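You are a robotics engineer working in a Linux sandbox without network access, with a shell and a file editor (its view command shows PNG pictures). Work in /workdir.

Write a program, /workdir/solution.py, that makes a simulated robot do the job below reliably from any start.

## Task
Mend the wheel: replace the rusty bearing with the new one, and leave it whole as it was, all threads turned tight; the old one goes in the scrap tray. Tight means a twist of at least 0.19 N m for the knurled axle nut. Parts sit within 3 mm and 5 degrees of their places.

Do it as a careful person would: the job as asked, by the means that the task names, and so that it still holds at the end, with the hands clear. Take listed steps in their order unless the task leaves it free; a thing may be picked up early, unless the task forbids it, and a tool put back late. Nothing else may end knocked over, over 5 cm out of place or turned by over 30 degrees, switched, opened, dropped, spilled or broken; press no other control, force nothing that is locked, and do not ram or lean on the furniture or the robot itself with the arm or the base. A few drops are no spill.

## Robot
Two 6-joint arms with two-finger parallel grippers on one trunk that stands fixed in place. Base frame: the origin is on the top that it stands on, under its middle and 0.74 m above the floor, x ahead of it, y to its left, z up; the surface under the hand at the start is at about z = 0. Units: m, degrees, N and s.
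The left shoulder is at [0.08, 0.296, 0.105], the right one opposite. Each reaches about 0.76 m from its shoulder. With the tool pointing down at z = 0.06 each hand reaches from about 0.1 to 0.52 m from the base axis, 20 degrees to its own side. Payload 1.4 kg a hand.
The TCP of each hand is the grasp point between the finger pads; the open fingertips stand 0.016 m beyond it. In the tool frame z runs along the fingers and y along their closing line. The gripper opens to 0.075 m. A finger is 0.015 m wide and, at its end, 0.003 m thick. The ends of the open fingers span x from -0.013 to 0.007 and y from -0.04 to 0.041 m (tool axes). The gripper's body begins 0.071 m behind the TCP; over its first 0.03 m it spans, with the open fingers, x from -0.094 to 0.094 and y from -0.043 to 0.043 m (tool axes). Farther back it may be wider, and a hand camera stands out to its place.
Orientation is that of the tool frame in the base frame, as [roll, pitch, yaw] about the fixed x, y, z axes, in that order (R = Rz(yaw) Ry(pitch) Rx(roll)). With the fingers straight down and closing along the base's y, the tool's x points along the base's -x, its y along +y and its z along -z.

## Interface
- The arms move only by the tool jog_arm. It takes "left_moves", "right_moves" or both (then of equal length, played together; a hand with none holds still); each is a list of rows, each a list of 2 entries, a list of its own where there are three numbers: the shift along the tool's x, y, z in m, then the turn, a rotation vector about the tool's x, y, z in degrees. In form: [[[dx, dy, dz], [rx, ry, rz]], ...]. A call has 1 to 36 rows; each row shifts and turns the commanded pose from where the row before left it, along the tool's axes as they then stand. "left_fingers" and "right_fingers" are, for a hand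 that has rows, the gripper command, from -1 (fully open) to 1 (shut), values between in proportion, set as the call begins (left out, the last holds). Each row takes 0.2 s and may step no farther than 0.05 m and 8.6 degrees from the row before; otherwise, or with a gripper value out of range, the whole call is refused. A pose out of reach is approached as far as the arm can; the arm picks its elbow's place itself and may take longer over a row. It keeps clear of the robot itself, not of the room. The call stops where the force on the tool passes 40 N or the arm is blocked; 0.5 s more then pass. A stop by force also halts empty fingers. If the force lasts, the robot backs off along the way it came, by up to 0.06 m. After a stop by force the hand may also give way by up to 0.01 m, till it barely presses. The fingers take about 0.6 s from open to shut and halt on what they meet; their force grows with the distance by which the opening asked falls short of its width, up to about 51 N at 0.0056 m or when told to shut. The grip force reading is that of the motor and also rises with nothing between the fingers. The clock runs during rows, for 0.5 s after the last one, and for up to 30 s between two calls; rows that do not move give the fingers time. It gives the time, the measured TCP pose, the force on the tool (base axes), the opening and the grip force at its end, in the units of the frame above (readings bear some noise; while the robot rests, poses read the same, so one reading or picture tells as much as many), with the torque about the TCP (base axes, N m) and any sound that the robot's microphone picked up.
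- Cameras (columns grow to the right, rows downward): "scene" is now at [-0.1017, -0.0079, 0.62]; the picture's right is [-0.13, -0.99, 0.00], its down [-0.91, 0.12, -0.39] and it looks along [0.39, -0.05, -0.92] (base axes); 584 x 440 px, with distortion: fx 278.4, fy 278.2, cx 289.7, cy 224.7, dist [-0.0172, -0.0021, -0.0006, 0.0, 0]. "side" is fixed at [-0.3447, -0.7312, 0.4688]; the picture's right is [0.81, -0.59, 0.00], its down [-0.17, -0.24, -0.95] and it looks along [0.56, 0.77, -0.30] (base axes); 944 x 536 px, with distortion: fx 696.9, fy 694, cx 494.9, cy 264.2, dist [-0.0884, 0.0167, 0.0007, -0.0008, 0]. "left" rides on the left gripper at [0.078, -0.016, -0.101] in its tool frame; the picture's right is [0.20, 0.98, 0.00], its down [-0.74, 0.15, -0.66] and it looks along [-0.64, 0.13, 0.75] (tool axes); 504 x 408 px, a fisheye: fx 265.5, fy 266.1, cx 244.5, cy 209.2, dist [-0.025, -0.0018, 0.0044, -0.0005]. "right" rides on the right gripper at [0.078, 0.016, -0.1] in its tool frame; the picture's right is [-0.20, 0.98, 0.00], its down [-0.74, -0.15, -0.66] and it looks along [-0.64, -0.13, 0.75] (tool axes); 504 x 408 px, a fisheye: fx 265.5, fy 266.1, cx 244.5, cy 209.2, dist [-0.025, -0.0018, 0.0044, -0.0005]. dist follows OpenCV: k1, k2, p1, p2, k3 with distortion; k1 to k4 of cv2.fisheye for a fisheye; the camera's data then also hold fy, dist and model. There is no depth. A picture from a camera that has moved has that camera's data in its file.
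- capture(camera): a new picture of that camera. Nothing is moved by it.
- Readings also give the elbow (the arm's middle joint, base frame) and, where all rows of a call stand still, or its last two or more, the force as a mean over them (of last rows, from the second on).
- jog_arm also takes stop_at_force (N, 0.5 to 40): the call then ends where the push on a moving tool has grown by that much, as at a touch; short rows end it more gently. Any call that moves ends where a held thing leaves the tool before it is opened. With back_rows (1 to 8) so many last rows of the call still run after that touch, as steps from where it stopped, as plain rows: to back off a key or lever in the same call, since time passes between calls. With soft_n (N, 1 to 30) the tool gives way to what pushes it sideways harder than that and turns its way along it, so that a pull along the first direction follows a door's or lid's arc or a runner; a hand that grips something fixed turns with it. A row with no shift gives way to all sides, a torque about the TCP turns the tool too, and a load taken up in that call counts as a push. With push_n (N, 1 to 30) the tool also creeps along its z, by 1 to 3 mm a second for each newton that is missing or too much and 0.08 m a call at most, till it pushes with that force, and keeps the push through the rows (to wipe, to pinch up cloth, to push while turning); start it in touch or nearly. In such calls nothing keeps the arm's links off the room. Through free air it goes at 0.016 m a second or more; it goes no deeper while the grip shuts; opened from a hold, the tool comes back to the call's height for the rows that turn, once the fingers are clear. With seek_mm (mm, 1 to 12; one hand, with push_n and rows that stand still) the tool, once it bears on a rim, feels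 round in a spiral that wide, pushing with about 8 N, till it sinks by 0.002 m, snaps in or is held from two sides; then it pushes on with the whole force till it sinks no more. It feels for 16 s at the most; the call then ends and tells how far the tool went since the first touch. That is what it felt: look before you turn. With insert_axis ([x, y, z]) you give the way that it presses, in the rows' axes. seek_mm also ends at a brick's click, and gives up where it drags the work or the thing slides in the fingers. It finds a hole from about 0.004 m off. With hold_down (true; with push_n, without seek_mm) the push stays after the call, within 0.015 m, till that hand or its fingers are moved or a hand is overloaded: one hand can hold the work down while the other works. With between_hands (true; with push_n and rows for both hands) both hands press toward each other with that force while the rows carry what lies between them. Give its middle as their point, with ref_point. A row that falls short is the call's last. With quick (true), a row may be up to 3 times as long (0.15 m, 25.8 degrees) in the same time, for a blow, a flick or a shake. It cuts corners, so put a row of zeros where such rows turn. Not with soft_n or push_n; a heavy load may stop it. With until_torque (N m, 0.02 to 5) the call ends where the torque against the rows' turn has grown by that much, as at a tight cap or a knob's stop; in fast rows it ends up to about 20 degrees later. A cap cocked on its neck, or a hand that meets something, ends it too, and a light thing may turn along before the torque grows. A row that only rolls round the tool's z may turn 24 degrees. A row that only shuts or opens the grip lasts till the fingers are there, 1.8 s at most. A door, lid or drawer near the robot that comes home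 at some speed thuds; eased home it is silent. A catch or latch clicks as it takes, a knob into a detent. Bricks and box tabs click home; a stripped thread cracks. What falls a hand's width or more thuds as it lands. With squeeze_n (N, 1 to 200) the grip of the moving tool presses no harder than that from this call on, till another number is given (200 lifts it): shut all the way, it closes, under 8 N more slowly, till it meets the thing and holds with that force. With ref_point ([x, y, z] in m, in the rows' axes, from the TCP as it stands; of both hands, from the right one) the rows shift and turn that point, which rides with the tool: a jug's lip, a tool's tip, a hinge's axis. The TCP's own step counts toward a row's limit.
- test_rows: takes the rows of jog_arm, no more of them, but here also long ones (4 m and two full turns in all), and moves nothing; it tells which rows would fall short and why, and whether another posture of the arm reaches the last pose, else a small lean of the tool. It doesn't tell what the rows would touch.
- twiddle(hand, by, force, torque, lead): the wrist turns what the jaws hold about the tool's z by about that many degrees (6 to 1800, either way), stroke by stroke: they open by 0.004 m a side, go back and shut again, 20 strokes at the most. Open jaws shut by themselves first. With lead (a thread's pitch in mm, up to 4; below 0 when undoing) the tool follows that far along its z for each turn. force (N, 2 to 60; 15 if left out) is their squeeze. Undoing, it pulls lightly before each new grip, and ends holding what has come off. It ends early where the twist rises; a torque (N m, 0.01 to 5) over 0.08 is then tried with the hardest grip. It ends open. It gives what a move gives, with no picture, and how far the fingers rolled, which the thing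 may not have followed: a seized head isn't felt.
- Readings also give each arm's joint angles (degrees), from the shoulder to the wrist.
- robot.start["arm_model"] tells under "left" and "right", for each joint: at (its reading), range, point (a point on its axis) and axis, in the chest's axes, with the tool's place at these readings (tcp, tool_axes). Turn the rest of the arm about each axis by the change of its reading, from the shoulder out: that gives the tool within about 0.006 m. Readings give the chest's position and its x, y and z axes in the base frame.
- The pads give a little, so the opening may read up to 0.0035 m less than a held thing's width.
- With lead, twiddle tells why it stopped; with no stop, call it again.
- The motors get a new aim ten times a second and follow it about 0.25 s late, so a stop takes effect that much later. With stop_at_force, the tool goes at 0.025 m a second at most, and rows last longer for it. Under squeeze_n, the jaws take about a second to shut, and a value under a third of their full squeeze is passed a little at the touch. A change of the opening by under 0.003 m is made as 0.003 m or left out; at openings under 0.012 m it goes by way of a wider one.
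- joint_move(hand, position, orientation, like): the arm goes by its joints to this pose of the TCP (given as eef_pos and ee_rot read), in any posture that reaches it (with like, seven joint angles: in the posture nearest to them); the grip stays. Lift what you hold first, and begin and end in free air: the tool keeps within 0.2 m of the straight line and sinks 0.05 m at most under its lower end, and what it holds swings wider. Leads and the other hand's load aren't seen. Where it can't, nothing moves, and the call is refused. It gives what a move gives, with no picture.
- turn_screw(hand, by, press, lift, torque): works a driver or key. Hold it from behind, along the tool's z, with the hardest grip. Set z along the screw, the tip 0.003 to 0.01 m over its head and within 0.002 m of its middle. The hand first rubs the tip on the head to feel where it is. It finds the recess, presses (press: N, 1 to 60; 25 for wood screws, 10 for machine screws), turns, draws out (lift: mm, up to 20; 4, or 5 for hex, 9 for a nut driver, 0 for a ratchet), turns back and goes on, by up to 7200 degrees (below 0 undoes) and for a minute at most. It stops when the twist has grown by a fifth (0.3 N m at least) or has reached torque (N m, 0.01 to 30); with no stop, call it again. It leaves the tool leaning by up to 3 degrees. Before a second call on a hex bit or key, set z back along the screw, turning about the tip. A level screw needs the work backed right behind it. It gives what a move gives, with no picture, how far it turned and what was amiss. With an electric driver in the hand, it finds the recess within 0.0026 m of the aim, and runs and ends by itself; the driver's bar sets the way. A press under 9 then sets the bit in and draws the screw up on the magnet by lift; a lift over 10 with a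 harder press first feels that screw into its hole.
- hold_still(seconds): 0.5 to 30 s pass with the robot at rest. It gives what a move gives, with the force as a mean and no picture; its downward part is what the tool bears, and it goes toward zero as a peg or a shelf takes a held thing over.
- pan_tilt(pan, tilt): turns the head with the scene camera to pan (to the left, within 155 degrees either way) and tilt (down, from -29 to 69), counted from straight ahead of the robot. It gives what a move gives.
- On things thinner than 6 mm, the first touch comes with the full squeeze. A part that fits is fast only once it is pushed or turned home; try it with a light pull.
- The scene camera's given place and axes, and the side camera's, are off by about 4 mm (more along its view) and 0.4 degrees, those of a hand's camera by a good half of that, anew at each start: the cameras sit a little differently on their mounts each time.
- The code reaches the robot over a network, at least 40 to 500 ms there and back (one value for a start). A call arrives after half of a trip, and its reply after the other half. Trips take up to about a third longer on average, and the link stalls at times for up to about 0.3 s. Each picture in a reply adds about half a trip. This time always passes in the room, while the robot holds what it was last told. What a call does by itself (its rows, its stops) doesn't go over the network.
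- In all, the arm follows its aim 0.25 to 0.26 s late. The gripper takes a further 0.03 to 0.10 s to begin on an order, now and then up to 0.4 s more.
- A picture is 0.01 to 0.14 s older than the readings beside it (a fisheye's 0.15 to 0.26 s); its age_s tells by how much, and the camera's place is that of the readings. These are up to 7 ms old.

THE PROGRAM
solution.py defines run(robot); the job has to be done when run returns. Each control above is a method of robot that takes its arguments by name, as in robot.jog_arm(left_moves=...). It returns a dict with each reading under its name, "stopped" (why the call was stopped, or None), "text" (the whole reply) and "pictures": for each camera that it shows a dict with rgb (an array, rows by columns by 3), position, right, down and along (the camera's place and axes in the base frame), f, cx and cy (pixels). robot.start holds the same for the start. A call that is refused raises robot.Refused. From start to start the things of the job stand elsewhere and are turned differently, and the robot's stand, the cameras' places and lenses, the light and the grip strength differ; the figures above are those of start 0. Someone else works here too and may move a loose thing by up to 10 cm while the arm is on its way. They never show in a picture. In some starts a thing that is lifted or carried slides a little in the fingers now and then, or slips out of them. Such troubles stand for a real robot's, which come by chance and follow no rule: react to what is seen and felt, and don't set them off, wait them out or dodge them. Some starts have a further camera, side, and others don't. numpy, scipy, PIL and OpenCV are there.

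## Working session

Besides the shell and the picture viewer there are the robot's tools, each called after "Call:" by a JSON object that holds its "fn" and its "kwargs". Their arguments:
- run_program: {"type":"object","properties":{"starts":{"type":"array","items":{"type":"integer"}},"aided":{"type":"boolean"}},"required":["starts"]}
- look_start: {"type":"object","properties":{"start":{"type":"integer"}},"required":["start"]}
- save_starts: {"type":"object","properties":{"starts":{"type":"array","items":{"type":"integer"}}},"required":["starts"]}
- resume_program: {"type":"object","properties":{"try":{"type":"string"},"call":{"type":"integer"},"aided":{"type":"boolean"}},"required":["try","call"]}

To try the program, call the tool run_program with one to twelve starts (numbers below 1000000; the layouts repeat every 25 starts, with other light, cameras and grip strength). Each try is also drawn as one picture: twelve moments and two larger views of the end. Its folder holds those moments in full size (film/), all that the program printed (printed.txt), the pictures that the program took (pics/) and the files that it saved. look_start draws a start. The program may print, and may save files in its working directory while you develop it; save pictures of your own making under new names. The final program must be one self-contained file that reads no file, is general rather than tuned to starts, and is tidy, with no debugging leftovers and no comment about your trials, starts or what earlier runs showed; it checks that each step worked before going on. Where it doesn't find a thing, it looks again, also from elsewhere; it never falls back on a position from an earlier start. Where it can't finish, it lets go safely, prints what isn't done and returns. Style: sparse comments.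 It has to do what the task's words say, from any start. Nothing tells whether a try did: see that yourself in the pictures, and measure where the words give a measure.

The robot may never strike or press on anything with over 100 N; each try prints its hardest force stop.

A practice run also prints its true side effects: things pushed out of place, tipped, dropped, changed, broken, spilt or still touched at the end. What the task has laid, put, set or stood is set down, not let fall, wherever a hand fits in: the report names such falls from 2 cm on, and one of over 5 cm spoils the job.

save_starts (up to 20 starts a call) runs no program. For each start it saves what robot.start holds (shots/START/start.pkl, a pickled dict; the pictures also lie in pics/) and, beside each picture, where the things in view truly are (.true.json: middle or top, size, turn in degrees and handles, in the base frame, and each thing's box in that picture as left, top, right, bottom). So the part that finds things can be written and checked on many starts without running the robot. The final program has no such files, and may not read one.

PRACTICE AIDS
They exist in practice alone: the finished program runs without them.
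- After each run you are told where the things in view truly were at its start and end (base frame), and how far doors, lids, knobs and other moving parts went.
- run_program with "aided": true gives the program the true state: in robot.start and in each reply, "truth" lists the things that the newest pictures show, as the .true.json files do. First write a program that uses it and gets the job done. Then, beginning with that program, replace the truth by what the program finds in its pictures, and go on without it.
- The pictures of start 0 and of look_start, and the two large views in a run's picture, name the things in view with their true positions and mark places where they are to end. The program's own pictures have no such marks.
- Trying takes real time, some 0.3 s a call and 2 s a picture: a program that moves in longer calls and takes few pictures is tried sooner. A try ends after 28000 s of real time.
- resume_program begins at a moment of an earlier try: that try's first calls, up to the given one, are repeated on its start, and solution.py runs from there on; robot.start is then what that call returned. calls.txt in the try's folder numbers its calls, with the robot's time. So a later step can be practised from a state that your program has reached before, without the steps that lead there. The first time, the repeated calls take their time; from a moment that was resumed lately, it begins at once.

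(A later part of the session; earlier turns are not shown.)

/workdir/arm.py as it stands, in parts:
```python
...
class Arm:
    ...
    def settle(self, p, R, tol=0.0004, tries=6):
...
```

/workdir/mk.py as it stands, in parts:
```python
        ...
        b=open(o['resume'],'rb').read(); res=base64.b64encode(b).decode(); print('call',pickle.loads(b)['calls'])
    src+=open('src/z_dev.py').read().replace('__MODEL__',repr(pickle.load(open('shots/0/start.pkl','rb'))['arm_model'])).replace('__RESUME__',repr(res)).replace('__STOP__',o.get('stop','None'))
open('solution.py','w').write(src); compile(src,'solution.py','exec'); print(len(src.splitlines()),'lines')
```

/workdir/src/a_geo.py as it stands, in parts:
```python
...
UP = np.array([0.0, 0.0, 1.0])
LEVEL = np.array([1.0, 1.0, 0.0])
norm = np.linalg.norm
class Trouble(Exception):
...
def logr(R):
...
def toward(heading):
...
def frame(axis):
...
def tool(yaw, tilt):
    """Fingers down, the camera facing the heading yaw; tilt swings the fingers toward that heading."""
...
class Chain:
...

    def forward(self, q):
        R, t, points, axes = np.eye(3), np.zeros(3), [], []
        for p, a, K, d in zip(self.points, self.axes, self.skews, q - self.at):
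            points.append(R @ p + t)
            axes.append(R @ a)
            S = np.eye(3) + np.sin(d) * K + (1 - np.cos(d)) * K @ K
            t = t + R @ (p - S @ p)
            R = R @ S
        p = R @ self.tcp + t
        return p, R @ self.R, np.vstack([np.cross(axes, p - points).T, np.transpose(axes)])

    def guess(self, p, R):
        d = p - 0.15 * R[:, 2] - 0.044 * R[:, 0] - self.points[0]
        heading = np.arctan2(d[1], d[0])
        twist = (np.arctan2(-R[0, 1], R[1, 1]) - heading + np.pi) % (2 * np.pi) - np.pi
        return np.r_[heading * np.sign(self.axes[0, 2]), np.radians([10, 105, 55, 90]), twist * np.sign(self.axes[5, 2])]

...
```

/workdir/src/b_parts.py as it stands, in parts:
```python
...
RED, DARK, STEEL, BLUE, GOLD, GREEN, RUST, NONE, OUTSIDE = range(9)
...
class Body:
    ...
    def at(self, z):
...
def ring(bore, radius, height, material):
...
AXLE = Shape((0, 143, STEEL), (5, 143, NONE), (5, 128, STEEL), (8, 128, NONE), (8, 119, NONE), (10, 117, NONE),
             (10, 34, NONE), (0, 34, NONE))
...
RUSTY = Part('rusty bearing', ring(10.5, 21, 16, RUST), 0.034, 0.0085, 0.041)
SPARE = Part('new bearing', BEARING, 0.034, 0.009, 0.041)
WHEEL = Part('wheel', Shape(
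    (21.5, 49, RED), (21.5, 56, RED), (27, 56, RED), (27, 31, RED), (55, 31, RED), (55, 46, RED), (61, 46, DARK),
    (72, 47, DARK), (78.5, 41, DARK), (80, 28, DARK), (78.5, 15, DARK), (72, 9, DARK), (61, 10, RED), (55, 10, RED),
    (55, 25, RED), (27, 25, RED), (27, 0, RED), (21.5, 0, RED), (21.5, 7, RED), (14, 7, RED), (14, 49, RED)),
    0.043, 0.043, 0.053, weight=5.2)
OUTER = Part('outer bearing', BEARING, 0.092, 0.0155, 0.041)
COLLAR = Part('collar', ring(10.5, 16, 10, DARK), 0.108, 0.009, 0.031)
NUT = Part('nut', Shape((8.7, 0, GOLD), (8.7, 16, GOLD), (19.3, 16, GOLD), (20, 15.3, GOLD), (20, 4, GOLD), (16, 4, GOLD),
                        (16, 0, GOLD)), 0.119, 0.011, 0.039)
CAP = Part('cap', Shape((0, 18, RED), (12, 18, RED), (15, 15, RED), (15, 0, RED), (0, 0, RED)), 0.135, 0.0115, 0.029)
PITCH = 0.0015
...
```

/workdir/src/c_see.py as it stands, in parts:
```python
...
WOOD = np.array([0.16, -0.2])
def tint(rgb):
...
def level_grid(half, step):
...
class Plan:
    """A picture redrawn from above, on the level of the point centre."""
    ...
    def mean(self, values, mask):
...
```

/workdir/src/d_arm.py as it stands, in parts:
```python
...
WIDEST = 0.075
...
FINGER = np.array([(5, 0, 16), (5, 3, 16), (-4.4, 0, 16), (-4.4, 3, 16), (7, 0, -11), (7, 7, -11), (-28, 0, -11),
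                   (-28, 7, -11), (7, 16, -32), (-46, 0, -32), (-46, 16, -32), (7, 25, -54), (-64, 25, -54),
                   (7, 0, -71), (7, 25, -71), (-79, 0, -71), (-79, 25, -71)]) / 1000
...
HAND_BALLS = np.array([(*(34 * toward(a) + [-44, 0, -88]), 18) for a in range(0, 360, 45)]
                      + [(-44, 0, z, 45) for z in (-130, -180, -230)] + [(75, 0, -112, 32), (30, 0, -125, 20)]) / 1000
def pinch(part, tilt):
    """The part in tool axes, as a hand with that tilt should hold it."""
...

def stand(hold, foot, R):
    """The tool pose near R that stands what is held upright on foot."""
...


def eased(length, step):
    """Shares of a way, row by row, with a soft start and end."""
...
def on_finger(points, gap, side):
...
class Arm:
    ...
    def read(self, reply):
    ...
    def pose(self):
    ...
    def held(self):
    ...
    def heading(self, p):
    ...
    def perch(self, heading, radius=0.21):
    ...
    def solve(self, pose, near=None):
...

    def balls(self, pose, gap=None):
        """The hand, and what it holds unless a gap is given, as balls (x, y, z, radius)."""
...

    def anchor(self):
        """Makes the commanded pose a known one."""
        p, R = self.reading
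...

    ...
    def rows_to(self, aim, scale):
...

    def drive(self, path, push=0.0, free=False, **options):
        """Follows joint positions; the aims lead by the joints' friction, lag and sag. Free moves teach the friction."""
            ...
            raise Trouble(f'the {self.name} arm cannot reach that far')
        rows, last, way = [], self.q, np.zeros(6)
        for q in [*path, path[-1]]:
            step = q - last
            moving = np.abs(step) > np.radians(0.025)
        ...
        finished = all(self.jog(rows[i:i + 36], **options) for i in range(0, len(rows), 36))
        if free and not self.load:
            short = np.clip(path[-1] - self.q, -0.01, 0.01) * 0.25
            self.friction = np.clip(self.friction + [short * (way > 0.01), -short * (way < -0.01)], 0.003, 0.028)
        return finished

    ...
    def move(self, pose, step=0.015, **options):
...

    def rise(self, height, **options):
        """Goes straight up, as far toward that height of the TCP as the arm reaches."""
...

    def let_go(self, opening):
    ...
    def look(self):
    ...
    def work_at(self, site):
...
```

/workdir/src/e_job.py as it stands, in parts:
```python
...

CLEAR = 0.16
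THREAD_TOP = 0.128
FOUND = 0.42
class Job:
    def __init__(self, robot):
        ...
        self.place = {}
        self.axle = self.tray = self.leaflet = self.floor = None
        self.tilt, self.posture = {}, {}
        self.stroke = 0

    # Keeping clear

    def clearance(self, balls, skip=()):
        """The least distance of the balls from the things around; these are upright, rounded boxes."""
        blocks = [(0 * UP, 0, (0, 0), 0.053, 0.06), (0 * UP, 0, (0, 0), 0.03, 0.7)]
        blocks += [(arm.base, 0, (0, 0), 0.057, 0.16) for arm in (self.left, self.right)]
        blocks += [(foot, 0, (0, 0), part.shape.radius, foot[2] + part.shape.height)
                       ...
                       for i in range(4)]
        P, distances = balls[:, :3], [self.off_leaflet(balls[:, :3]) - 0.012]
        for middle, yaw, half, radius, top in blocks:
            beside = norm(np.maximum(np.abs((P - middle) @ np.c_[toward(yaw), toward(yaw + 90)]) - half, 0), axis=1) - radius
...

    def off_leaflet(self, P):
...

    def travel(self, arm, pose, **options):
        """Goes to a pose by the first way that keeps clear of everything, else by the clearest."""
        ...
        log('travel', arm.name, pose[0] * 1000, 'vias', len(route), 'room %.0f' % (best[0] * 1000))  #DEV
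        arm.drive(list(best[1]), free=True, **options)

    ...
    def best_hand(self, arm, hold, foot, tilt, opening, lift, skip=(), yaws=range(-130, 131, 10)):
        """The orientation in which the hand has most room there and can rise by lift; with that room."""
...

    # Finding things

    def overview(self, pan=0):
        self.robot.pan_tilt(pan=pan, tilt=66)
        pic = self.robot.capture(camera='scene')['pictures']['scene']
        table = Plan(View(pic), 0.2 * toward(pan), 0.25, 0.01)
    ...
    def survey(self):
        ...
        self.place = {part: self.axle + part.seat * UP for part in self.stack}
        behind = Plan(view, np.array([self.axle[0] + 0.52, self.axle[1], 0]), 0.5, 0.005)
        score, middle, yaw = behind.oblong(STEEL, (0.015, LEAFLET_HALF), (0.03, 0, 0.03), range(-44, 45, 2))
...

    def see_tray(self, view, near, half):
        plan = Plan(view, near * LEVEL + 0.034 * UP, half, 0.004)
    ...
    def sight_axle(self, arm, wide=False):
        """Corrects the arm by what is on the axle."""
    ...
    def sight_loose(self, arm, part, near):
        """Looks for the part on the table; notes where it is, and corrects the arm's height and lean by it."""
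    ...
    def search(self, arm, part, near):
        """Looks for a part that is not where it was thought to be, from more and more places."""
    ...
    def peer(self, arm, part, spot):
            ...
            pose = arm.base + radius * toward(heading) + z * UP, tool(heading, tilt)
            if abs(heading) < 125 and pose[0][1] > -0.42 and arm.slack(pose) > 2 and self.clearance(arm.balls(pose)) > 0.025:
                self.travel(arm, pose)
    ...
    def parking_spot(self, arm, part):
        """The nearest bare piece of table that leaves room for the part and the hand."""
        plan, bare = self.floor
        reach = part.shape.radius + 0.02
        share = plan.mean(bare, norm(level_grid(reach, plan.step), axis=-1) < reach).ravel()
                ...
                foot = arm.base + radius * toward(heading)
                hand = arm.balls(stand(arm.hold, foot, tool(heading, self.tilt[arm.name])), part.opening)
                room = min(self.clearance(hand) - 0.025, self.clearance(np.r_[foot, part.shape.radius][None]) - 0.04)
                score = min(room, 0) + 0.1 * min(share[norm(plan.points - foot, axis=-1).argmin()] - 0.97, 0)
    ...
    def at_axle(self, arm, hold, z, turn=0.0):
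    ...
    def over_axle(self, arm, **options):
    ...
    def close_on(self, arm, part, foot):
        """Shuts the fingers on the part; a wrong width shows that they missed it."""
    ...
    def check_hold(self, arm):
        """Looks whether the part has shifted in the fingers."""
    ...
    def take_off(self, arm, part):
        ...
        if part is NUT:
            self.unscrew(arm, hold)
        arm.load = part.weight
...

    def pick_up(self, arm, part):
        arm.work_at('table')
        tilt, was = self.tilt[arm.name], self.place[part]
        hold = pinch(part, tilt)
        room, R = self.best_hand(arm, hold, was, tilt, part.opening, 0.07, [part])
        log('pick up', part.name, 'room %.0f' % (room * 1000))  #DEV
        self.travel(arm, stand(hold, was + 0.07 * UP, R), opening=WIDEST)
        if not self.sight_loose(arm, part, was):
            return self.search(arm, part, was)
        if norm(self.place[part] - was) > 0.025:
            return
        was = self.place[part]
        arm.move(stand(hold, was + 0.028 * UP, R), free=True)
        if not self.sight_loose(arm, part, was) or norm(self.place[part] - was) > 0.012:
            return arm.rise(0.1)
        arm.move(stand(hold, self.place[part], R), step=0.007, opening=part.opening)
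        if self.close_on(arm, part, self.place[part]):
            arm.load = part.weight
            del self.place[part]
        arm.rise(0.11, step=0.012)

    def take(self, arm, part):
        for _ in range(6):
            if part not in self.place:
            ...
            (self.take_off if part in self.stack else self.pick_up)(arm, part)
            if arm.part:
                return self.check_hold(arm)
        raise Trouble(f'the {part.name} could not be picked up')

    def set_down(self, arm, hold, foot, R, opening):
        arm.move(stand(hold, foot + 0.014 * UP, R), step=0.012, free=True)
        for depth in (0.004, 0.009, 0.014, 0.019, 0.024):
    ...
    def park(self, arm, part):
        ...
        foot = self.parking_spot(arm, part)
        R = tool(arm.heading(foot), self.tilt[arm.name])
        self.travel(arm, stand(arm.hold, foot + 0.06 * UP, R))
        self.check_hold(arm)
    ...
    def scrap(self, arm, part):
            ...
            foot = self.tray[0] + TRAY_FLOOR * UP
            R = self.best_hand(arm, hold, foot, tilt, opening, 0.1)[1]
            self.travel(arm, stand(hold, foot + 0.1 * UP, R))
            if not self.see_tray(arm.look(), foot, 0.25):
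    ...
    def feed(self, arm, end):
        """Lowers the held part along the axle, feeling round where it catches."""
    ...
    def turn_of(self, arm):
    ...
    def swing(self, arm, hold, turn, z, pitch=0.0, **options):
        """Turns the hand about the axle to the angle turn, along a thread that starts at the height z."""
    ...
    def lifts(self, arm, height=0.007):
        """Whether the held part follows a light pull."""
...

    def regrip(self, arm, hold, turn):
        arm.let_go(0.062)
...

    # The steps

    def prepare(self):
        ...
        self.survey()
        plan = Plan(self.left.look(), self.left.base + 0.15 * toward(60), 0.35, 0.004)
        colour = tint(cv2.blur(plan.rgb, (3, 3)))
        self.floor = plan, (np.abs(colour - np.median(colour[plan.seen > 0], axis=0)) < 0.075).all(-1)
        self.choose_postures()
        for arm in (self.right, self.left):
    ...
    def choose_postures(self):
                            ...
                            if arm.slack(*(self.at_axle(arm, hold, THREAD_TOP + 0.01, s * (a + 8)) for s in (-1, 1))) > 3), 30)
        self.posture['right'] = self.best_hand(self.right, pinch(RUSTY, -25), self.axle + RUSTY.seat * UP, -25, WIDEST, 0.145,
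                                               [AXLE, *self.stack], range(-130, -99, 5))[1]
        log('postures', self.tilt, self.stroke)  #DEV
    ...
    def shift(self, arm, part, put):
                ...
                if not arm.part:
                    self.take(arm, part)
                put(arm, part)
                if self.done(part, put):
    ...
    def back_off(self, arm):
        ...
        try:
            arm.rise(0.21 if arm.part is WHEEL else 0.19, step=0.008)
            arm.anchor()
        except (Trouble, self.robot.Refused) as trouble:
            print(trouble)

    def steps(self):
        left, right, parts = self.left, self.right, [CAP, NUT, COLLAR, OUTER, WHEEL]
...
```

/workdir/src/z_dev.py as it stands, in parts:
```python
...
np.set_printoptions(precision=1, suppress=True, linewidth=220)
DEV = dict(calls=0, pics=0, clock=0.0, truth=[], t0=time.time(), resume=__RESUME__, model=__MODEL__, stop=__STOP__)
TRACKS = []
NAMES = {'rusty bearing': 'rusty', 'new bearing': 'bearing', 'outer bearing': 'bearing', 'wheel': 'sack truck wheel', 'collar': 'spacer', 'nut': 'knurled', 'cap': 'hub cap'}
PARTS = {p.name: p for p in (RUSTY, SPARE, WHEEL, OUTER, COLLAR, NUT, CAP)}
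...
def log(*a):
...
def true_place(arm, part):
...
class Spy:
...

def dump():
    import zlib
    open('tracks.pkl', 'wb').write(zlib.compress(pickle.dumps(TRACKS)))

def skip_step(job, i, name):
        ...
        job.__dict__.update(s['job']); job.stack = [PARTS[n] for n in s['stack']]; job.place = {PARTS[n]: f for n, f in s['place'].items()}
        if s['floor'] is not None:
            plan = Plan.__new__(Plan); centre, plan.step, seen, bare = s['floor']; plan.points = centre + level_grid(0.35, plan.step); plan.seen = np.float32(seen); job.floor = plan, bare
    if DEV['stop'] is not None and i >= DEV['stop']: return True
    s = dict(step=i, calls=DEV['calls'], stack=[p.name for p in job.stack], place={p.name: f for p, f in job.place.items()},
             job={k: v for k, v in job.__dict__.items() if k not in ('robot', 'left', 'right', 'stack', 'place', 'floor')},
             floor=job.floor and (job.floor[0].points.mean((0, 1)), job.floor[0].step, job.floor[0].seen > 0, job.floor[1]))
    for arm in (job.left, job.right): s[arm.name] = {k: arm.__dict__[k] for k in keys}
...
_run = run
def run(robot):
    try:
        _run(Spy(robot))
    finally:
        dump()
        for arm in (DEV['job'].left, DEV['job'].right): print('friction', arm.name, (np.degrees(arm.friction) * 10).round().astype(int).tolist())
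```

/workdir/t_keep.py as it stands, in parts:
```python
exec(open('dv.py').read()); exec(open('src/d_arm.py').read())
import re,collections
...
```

```bash
cd /workdir && python3 - <<'E'
def sub(f,*pairs):
    s=open(f).read()
    for a,b in pairs:
        assert s.count(a)==1,(f,a,s.count(a))
        s=s.replace(a,b)
    open(f,'w').write(s)
def between(f,a,b,new):
    s=open(f).read(); i=s.index(a); j=s.index(b,i); open(f,'w').write(s[:i]+new+s[j:])
import inspect
open('ed.py','w').write('''def sub(f,*pairs):
    s=open(f).read()
    for a,b in pairs:
        assert s.count(a)==1,(f,a,s.count(a))
        s=s.replace(a,b)
    open(f,'w').write(s)
def between(f,a,b,new):
    s=open(f).read(); i=s.index(a); j=s.index(b,i); open(f,'w').write(s[:i]+new+s[j:])
''')
sub('src/b_parts.py',("ring(10.5, 16, 10, DARK)","ring(10.4, 15.8, 10, DARK)"),
 ("(19.3, 16, GOLD), (20, 15.3, GOLD), (20, 4, GOLD)","(19.1, 16, GOLD), (19.8, 15.3, GOLD), (19.8, 4, GOLD)"),
 ("(12, 18, RED), (15, 15, RED), (15, 0, RED)","(11.8, 18, RED), (14.8, 15, RED), (14.8, 0, RED)"))
between('src/a_geo.py',"    def forward(self, q):","    def guess(",'''    def links(self, q):
        """The tool's pose, and a point and the axis of each joint."""
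        R, t, points, axes = np.eye(3), np.zeros(3), [], []
        for p, a, K, d in zip(self.points, self.axes, self.skews, q - self.at):
            points.append(R @ p + t)
            axes.append(R @ a)
            S = np.eye(3) + np.sin(d) * K + (1 - np.cos(d)) * K @ K
            t = t + R @ (p - S @ p)
            R = R @ S
        return R @ self.tcp + t, R @ self.R, np.array(points), np.array(axes)

    def forward(self, q):
        p, R, points, axes = self.links(q)
        return p, R, np.vstack([np.cross(axes, p - points).T, axes.T])

''')
between('src/d_arm.py',"    def balls(self","    def anchor(",'''    def balls(self, q, gap=None):
        """The wrist, the hand and, unless a gap is given, what it holds, as balls (x, y, z, radius)."""
        fingers = np.vstack([on_finger(FINGER, gap or self.gap, side) for side in (-1, 1)])
        balls = [HAND_BALLS, np.c_[fingers, np.full(len(fingers), 0.001)]]
        if self.part and not gap:
            r = self.part.shape.height / 2
            rim = np.array([toward(a) for a in range(0, 360, 30)]) @ frame(self.hold.axis).T
            balls.append(np.c_[self.hold.at(r) + rim * (self.part.shape.radius - 0.8 * r), np.full(len(rim), r)])
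        balls = np.vstack(balls)
        p, R, points, axes = self.chain.links(q + self.offset)
        motor = points[4] + 0.04 * axes[4] * np.sign(axes[4] @ (points[4] - points[5]))
        return np.vstack([np.c_[p + balls[:, :3] @ R.T, balls[:, 3]], np.c_[[points[3], motor], [0.04, 0.036]]])

    def passes(self, path):
        """Whether the robot would follow these joint positions without meeting itself."""
        aim = self.aim
        rows = [row for q in path for row in self.rows_to(q, np.inf)]
        self.aim = aim
        return 'short' not in self.robot.test_rows(**{self.name + '_moves': rows})['text']

''')
sub('src/d_arm.py',
("def drive(self, path, push=0.0, free=False, **options):","def drive(self, path, push=0.0, free=0.0, **options):"),
("""        if free and not self.load:
            short = np.clip(path[-1] - self.q, -0.01, 0.01) * 0.25
            self.friction = np.clip(self.friction + [short * (way > 0.01), -short * (way < -0.01)], 0.003, 0.028)
""","""        DRIVES.append((self.name, DEV['clock'], q0, path[-1], way, self.aim, self.q, free, self.load, push, self.friction, finished, self.part and self.part.name))  #DEV
        if free:
            short = np.clip(path[-1] - self.q, -0.01, 0.01) * free
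            self.friction = np.clip(self.friction + [short * (way > 0), -short * (way < 0)], 0.001, 0.03)
"""),
("        rows, last, way = [], self.q, np.zeros(6)\n","        rows, last, way = [], self.q, np.zeros(6)\n        q0 = self.q  #DEV\n"),
("    def rise(self",'''    def settle(self, pose, within=0.001, **options):
        """Moves through free air, and again until the hand is that close to the pose."""
        self.move(pose, free=0.5, **options)
        for _ in range(3):
            log('  settle', (self.pose[0] - pose[0]) * 1000, np.degrees(logr(self.pose[1] @ pose[1].T)))  #DEV
            if norm((self.pose[0] - pose[0]) * [1, 1, 0.5]) < within:
                break
            self.move(pose, free=0.8)

    def rise(self'''))
s=open('src/e_job.py').read().replace('free=True','free=0.4'); open('src/e_job.py','w').write(s)
between('src/e_job.py',"    def travel(self","    # Finding things",'''    def route(self, arm, pose):
        """Joint positions on the first way to the pose that keeps clear of everything, else on the clearest."""
        goal = arm.solve(pose)
        if arm.chain.slack(goal) < 0:
            raise Trouble(f'the {arm.name} arm cannot reach that far')
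        a, b = arm.heading(arm.pose[0]), arm.heading(pose[0])
        detours = [[arm.perch(h, r) for h in headings]
                   for headings in ([(a + b) / 2], [a], [b], [a, b]) for r in (0.21, 0.17, 0.26)]
        best = -np.inf, None
        for detour in [[]] + detours:
            corners = np.array([arm.q, *map(arm.solve, detour), goal])
            far = np.r_[0, np.cumsum(np.abs(np.diff(corners, axis=0)).max(1) + 1e-6)]
            path = np.array([np.interp(far[-1] * eased(np.degrees(far[-1]), 5.5), far, joint) for joint in corners.T]).T
            room = [min(self.clearance(b), (b[:, 2] - b[:, 3]).min() - 0.02) for b in map(arm.balls, (arm.q, *path))]
            if min(room) > best[0]:
                best = min(room), path
            if min(room) > min(0.022, room[0], room[-1]) - 0.003:
                break
        log('route', arm.name, pose[0] * 1000, 'vias', len(detour), 'room %.0f' % (best[0] * 1000))  #DEV
        return list(best[1])

    def travel(self, arm, pose, **options):
        arm.drive(self.route(arm, pose), free=0.4, **options)

    def rest(self, arm):
        self.travel(arm, arm.perch(60 if arm is self.left else 0))

    def turn_head(self, pan):
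        self.robot.pan_tilt(pan=pan, tilt=66)
        self.pan = pan

    def postures(self, arm, hold, foot, opening, lift, skip=(), yaws=range(-130, 131, 10)):
        """Orientations in which the hand can stand there and rise by lift, as (merit, room, R), the best first."""
        found = []
        for yaw in yaws:
            R = stand(hold, foot, tool(arm.heading(foot) + yaw, tilt_of(hold)))[1]
            joints = [arm.solve(stand(hold, foot + z * UP, R)) for z in (0, lift)]
            slack = min(map(arm.chain.slack, joints))
            if slack > 2:
                room = min(self.clearance(arm.balls(q, opening), skip) for q in joints)
                found.append((min(room, 0.025) + 0.0004 * min(slack, 12) - 0.00002 * abs(yaw), room, R))
        return sorted(found, key=lambda option: -option[0])

    def best_posture(self, arm, hold, foot, *more):
        for _, _, R in self.postures(arm, hold, foot, *more):
            return R
        raise Trouble(f'the {arm.name} hand cannot get to {foot.round(2)}')

    def approach(self, arm, part):
        """The best grip on a loose part that the arm can get to with some play, as (hold, R, room)."""
        foot, options = self.place[part], []
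        for more in (0, -6, 6, -14, 15, 30):
            hold = pinch(part, self.tilt[arm.name] + more)
            cost = 0.0005 * abs(more) + 0.02 * (abs(more) > TILT_PLAY)
            options += [(merit - cost, hold, R, room) for merit, room, R in self.postures(arm, hold, foot, part.opening, HOVER, [part])]
        for _, hold, R, room in sorted(options, key=lambda option: -option[0])[:60]:
            shifts = [z * UP + 0.005 * toward(a) for z in (HOVER, HOVER / 2, 0) for a in range(0, 360, 90)]
            joints = [arm.solve(stand(hold, foot + shift, R)) for shift in shifts]
            if room > 0.002 and min(map(arm.chain.slack, joints)) > 0:
                way = np.linspace(arm.solve(arm.perch(arm.heading(foot) / 2)), joints[0], 10)
                log('  try tilt %.0f yaw %.0f room %.0f' % (tilt_of(hold), np.degrees(np.arctan2(-R[0, 1], R[1, 1])) - arm.heading(foot), room * 1000))  #DEV
                if arm.passes([*np.linspace(arm.q, way[0], 8)[1:-1], *way, *joints, joints[-1] + arm.offset]):
                    return hold, R, room
        raise Trouble(f'the {arm.name} hand cannot get to the {part.name}')

''')
sub('src/d_arm.py',("def stand(hold, foot, R):",'''def tilt_of(hold):
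    return np.degrees(np.arctan2(-hold.axis[0], -hold.axis[2]))


def stand(hold, foot, R):'''))
sub('src/e_job.py',
("CLEAR = 0.16\n","CLEAR, HOVER = 0.16, 0.07\nTILT_PLAY = 8\n"),
("        self.stroke = 0\n","        self.stroke = 0\n        self.pan = 0\n"),
("        blocks = [(0 * UP, 0, (0, 0), 0.053, 0.06), (0 * UP, 0, (0, 0), 0.03, 0.7)]\n","        blocks = [(0 * UP, 0, (0, 0), 0.055, 0.075)]\n"),
("        P, distances = balls[:, :3], [self.off_leaflet(balls[:, :3]) - 0.012]\n",
 "        P = balls[:, :3]\n        post = -0.31 * np.maximum(P[:, 2:] - 0.09, 0) * toward(self.pan)\n        distances = [self.off_leaflet(P) - 0.012, norm(P * LEVEL - post, axis=1) - 0.03]\n"),
("        self.robot.pan_tilt(pan=pan, tilt=66)\n        pic =","        self.turn_head(pan)\n        pic ="),
("self.clearance(arm.balls(pose)) > 0.025","self.clearance(arm.balls(arm.solve(pose))) > 0.025"),
("""                hand = arm.balls(stand(arm.hold, foot, tool(heading, self.tilt[arm.name])), part.opening)
""","""                q = arm.solve(stand(arm.hold, foot, tool(heading, tilt_of(arm.hold))))
                if arm.chain.slack(q) < 5:
                    continue
                hand = arm.balls(q, part.opening)
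"""),
("        R = tool(arm.heading(foot), self.tilt[arm.name])\n","        R = tool(arm.heading(foot), tilt_of(arm.hold))\n"),
("            R = self.best_hand(arm, hold, foot, tilt, opening, 0.1)[1]\n","            R = self.best_posture(arm, hold, foot, opening, 0.1)\n"),
("""self.best_hand(self.right, pinch(RUSTY, -25), self.axle + RUSTY.seat * UP, -25, WIDEST, 0.145,
                                               [AXLE, *self.stack], range(-130, -99, 5))[1]""",
"""self.best_posture(self.right, pinch(RUSTY, -25), self.place[RUSTY], WIDEST, 0.145,
                                                  [AXLE, *self.stack], range(-130, -99, 5))"""),
("        plan, bare = self.floor\n","        plan, bare = self.floor[arm.name]\n"),
("self.axle = self.tray = self.leaflet = self.floor = None\n        self.tilt, self.posture = {}, {}","self.axle = self.tray = self.leaflet = None\n        self.tilt, self.posture, self.floor = {}, {}, {}"),
("""        plan = Plan(self.left.look(), self.left.base + 0.15 * toward(60), 0.35, 0.004)
        colour = tint(cv2.blur(plan.rgb, (3, 3)))
        self.floor = plan, (np.abs(colour - np.median(colour[plan.seen > 0], axis=0)) < 0.075).all(-1)
""","""        self.map_table(self.left, self.left.look())
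"""),
("    def see_tray(self",'''    def map_table(self, arm, view):
        """Notes where the table beside the arm is bare."""
        plan = Plan(view, arm.base + 0.15 * toward(60), 0.35, 0.004)
        colour = tint(cv2.blur(plan.rgb, (3, 3)))
        wood = np.median(colour[(plan.seen > 0) & (np.abs(colour - WOOD) < 0.2).all(-1)], axis=0)
        self.floor[arm.name] = plan, (np.abs(colour - wood) < 0.075).all(-1)

    def see_tray(self'''),
("        behind = Plan(view,","        self.map_table(self.right, view)\n        behind = Plan(view,"),
("        arm.move(self.at_axle(arm, arm.hold, AXLE.height + 0.008), step=0.005, free=0.4)\n        if WHEEL in self.stack:\n            self.sight_axle(arm)\n",
 "        arm.move(self.at_axle(arm, arm.hold, AXLE.height + 0.011), step=0.005, free=0.4)\n        if WHEEL in self.stack:\n            self.sight_axle(arm)\n        arm.settle(self.at_axle(arm, arm.hold, AXLE.height + 0.005), step=0.004)\n"),
("""            if arm.part:
                return self.check_hold(arm)
""","""            if arm.part:
                self.check_hold(arm)
                if not regrip or abs(tilt_of(arm.hold) - self.tilt[arm.name]) < TILT_PLAY + 4:
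                    return
                self.park(arm, part)
"""),
("    def take(self, arm, part):\n        for _ in range(6):","    def take(self, arm, part, regrip):\n        \"\"\"With regrip, a part that sits too askew in the fingers is set down and taken anew.\"\"\"\n        for _ in range(8):"),
("self.take(arm, part)\n","self.take(arm, part, put == self.put_on)\n"),
)
between('src/e_job.py',"    def pick_up(self","    def take(self",'''    def pick_up(self, arm, part):
        arm.work_at('table')
        was = self.place[part]
        if norm(was) < 0.22:
            self.turn_head(50 if arm is self.left else -50)
        hold, R, room = self.approach(arm, part)
        self.travel(arm, stand(hold, was + HOVER * UP, R), opening=WIDEST)
        if not self.sight_loose(arm, part, was):
            return self.search(arm, part, was)
        if norm(self.place[part] - was) > np.clip(room - 0.01, 0.008, 0.025):
            return
        was = self.place[part]
        arm.move(stand(hold, was + 0.028 * UP, R), free=0.4)
        if not self.sight_loose(arm, part, was) or norm(self.place[part] - was) > 0.012:
            return arm.move(stand(hold, was + HOVER * UP, R))
        arm.move(stand(hold, self.place[part], R), step=0.007, opening=part.opening)
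        if self.close_on(arm, part, self.place[part]):
            arm.load = part.weight
            del self.place[part]
        arm.move(stand(hold, was + HOVER * UP, R), step=0.012)

''')
between('src/e_job.py',"    def regrip(self","    # The steps",'''    def regrip(self, arm, turn):
        hold = pinch(NUT, self.tilt[arm.name])
        arm.let_go(0.062)
        self.swing(arm, hold, turn, self.place[NUT][2], quick=True, free=0.25)
        if not self.close_on(arm, NUT, self.place[NUT]):
            raise Trouble('the fingers missed the nut')

    def turn_nut(self, arm, turn, **options):
        start = self.turn_of(arm)
        finished = self.swing(arm, arm.hold, turn, self.place[NUT][2], PITCH, **options)
        z = self.place[NUT][2] + PITCH * (self.turn_of(arm) - start) / 360
        self.place[NUT] = self.axle + np.clip(z, NUT.seat, THREAD_TOP) * UP
        log('  turned %.0f' % (self.turn_of(arm) - start), 'twist %.2f' % arm.twist, (arm.held.foot - self.axle) * 1000)  #DEV
        return finished

    def unscrew(self, arm):
        for _ in range(int(10 * 180 / self.stroke)):
            if self.lifts(arm):
                return self.swing(arm, arm.hold, 0, THREAD_TOP + 0.008)
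            self.regrip(arm, -self.stroke)
            self.turn_nut(arm, self.stroke)
        arm.let_go(NUT.opening)
        raise Trouble('the nut does not come off')

    def screw_on(self, arm):
        hover, bearing_down = THREAD_TOP + 0.007, THREAD_TOP - 0.004
        self.feed(arm, hover)
        for attempt in range(4):
            self.swing(arm, arm.hold, self.stroke, hover)
            arm.move(self.at_axle(arm, arm.hold, bearing_down, self.stroke), step=0.004)
            log('  on thread', (arm.held.foot - self.axle) * 1000, true_place(arm, NUT))  #DEV
            self.swing(arm, arm.hold, -self.stroke, bearing_down - 0.002 * attempt, PITCH, until_torque=0.25)
            if not self.lifts(arm):
                break
            self.swing(arm, arm.hold, 0, hover)
            self.check_hold(arm)
            self.sight_axle(arm)
        else:
            raise Trouble('the nut does not take the thread')
        self.stack.append(NUT)
        self.place[NUT] = self.axle + (THREAD_TOP - PITCH / 2) * UP
        enough = 0.42
        for _ in range(int(10 * 180 / self.stroke)):
            self.regrip(arm, self.stroke)
            if not self.turn_nut(arm, -self.stroke, until_torque=0.25) or arm.twist > 0.28:
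                if self.tighten(arm) > enough:
                    undo_test(self, arm)  #DEV
                    return self.stack.remove(NUT)
                enough = max(enough - 0.04, 0.34)
        arm.let_go(NUT.opening)
        raise Trouble('the nut does not get tight')

    def tighten(self, arm):
        """Turns on by small steps until the twist felt is well above what is asked for plus the wrist's friction."""
        self.regrip(arm, 0)
        turn, most = self.turn_of(arm), 0.0
        for step in range(1, 11):
            arm.move(self.at_axle(arm, arm.hold, self.place[NUT][2], min(turn - 1.2 * step, self.turn_of(arm) - 1.2)))
            log('  tighten %.1f twist %.2f' % (self.turn_of(arm) - turn, arm.twist), arm.reply[arm.name + '_contact_force'], true_place(arm, NUT))  #DEV
            most = max(most, arm.twist)
            if most > 0.46:
                break
        return most

''')
sub('src/e_job.py',("self.unscrew(arm, hold)","self.unscrew(arm)"),
("""        try:
            arm.rise(0.21 if arm.part is WHEEL else 0.19, step=0.008)
            arm.anchor()
        except (Trouble, self.robot.Refused) as trouble:
            print(trouble)
""","""        for retreat in (lambda: arm.rise(0.21 if arm.part is WHEEL else 0.19, step=0.008), lambda: self.rest(arm)):
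            try:
                retreat()
                return arm.anchor()
            except (Trouble, self.robot.Refused) as trouble:
                print(trouble)
"""))
sub('src/z_dev.py',("TRACKS = []\n","TRACKS, DRIVES = [], []\n"),
("stop=__STOP__)","stop=__STOP__, only=__ONLY__, undo=__UNDO__)"),
("    open('tracks.pkl', 'wb')","    pickle.dump(DRIVES, open('drives.pkl', 'wb'))\n    open('tracks.pkl', 'wb')"),
("""        if s['floor'] is not None:
            plan = Plan.__new__(Plan); centre, plan.step, seen, bare = s['floor']; plan.points = centre + level_grid(0.35, plan.step); plan.seen = np.float32(seen); job.floor = plan, bare
""","""        for n, f in s['floor'].items():
            plan = Plan.__new__(Plan); centre, plan.step, seen, bare = f; plan.points = centre + level_grid(0.35, plan.step); plan.seen = np.float32(seen); job.floor[n] = plan, bare
    if DEV['only'] and i > 0:
        if i == 1:
            job.rest(job.left); job.take(job.right, SPARE, True); job.over_axle(job.right); job.check_hold(job.right)
        return True
"""),
("floor=job.floor and (job.floor[0].points.mean((0, 1)), job.floor[0].step, job.floor[0].seen > 0, job.floor[1]))","floor={n: (f[0].points.mean((0, 1)), f[0].step, f[0].seen > 0, f[1]) for n, f in job.floor.items()})"),
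("def dump():",'''def undo_test(job, arm):
    if not DEV['undo']: return
    job.regrip(arm, 0); turn = job.turn_of(arm); out = []
    for step in range(1, 15):
        arm.move(job.at_axle(arm, arm.hold, job.place[NUT][2], turn + 0.7 * step))
        out.append('%.1f:%.2f:%s' % (job.turn_of(arm) - turn, arm.twist, true_place(arm, NUT).split('y')[-1]))
    log('  UNDO', *out)
    for _ in range(3):
        if job.tighten(arm) > 0.42: break


def dump():'''),
("    try:\n        _run(Spy(robot))\n    finally:\n        dump()\n        for arm in (DEV['job'].left, DEV['job'].right): print('friction', arm.name, (np.degrees(arm.friction) * 10).round().astype(int).tolist())",
"""    import sys, io, traceback
    out, sys.stdout = sys.stdout, io.StringIO()
    try:
        _run(Spy(robot))
    except Exception:
        print(traceback.format_exc())
    finally:
        text, sys.stdout = sys.stdout.getvalue(), out
        dump(); open('log.txt', 'w').write(text)
        print('\\n'.join(l[:150] for l in text.splitlines() if not l[:4].strip().isdigit())[-700:])"""))
sub('mk.py',(".replace('__STOP__',o.get('stop','None'))",".replace('__STOP__',o.get('stop','None')).replace('__ONLY__',o.get('only','0')).replace('__UNDO__',o.get('undo','0'))"))
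E
python3 mk.py dev only=1; python3 - <<'E'
exec(open('/workdir/dv.py').read()); exec(open('/workdir/src/d_arm.py').read())
print(tilt_of(pinch(NUT,13)),tilt_of(pinch(NUT,-25)))
E
```

```text
1489 lines
13.000000000000014 -24.99999999999999
```

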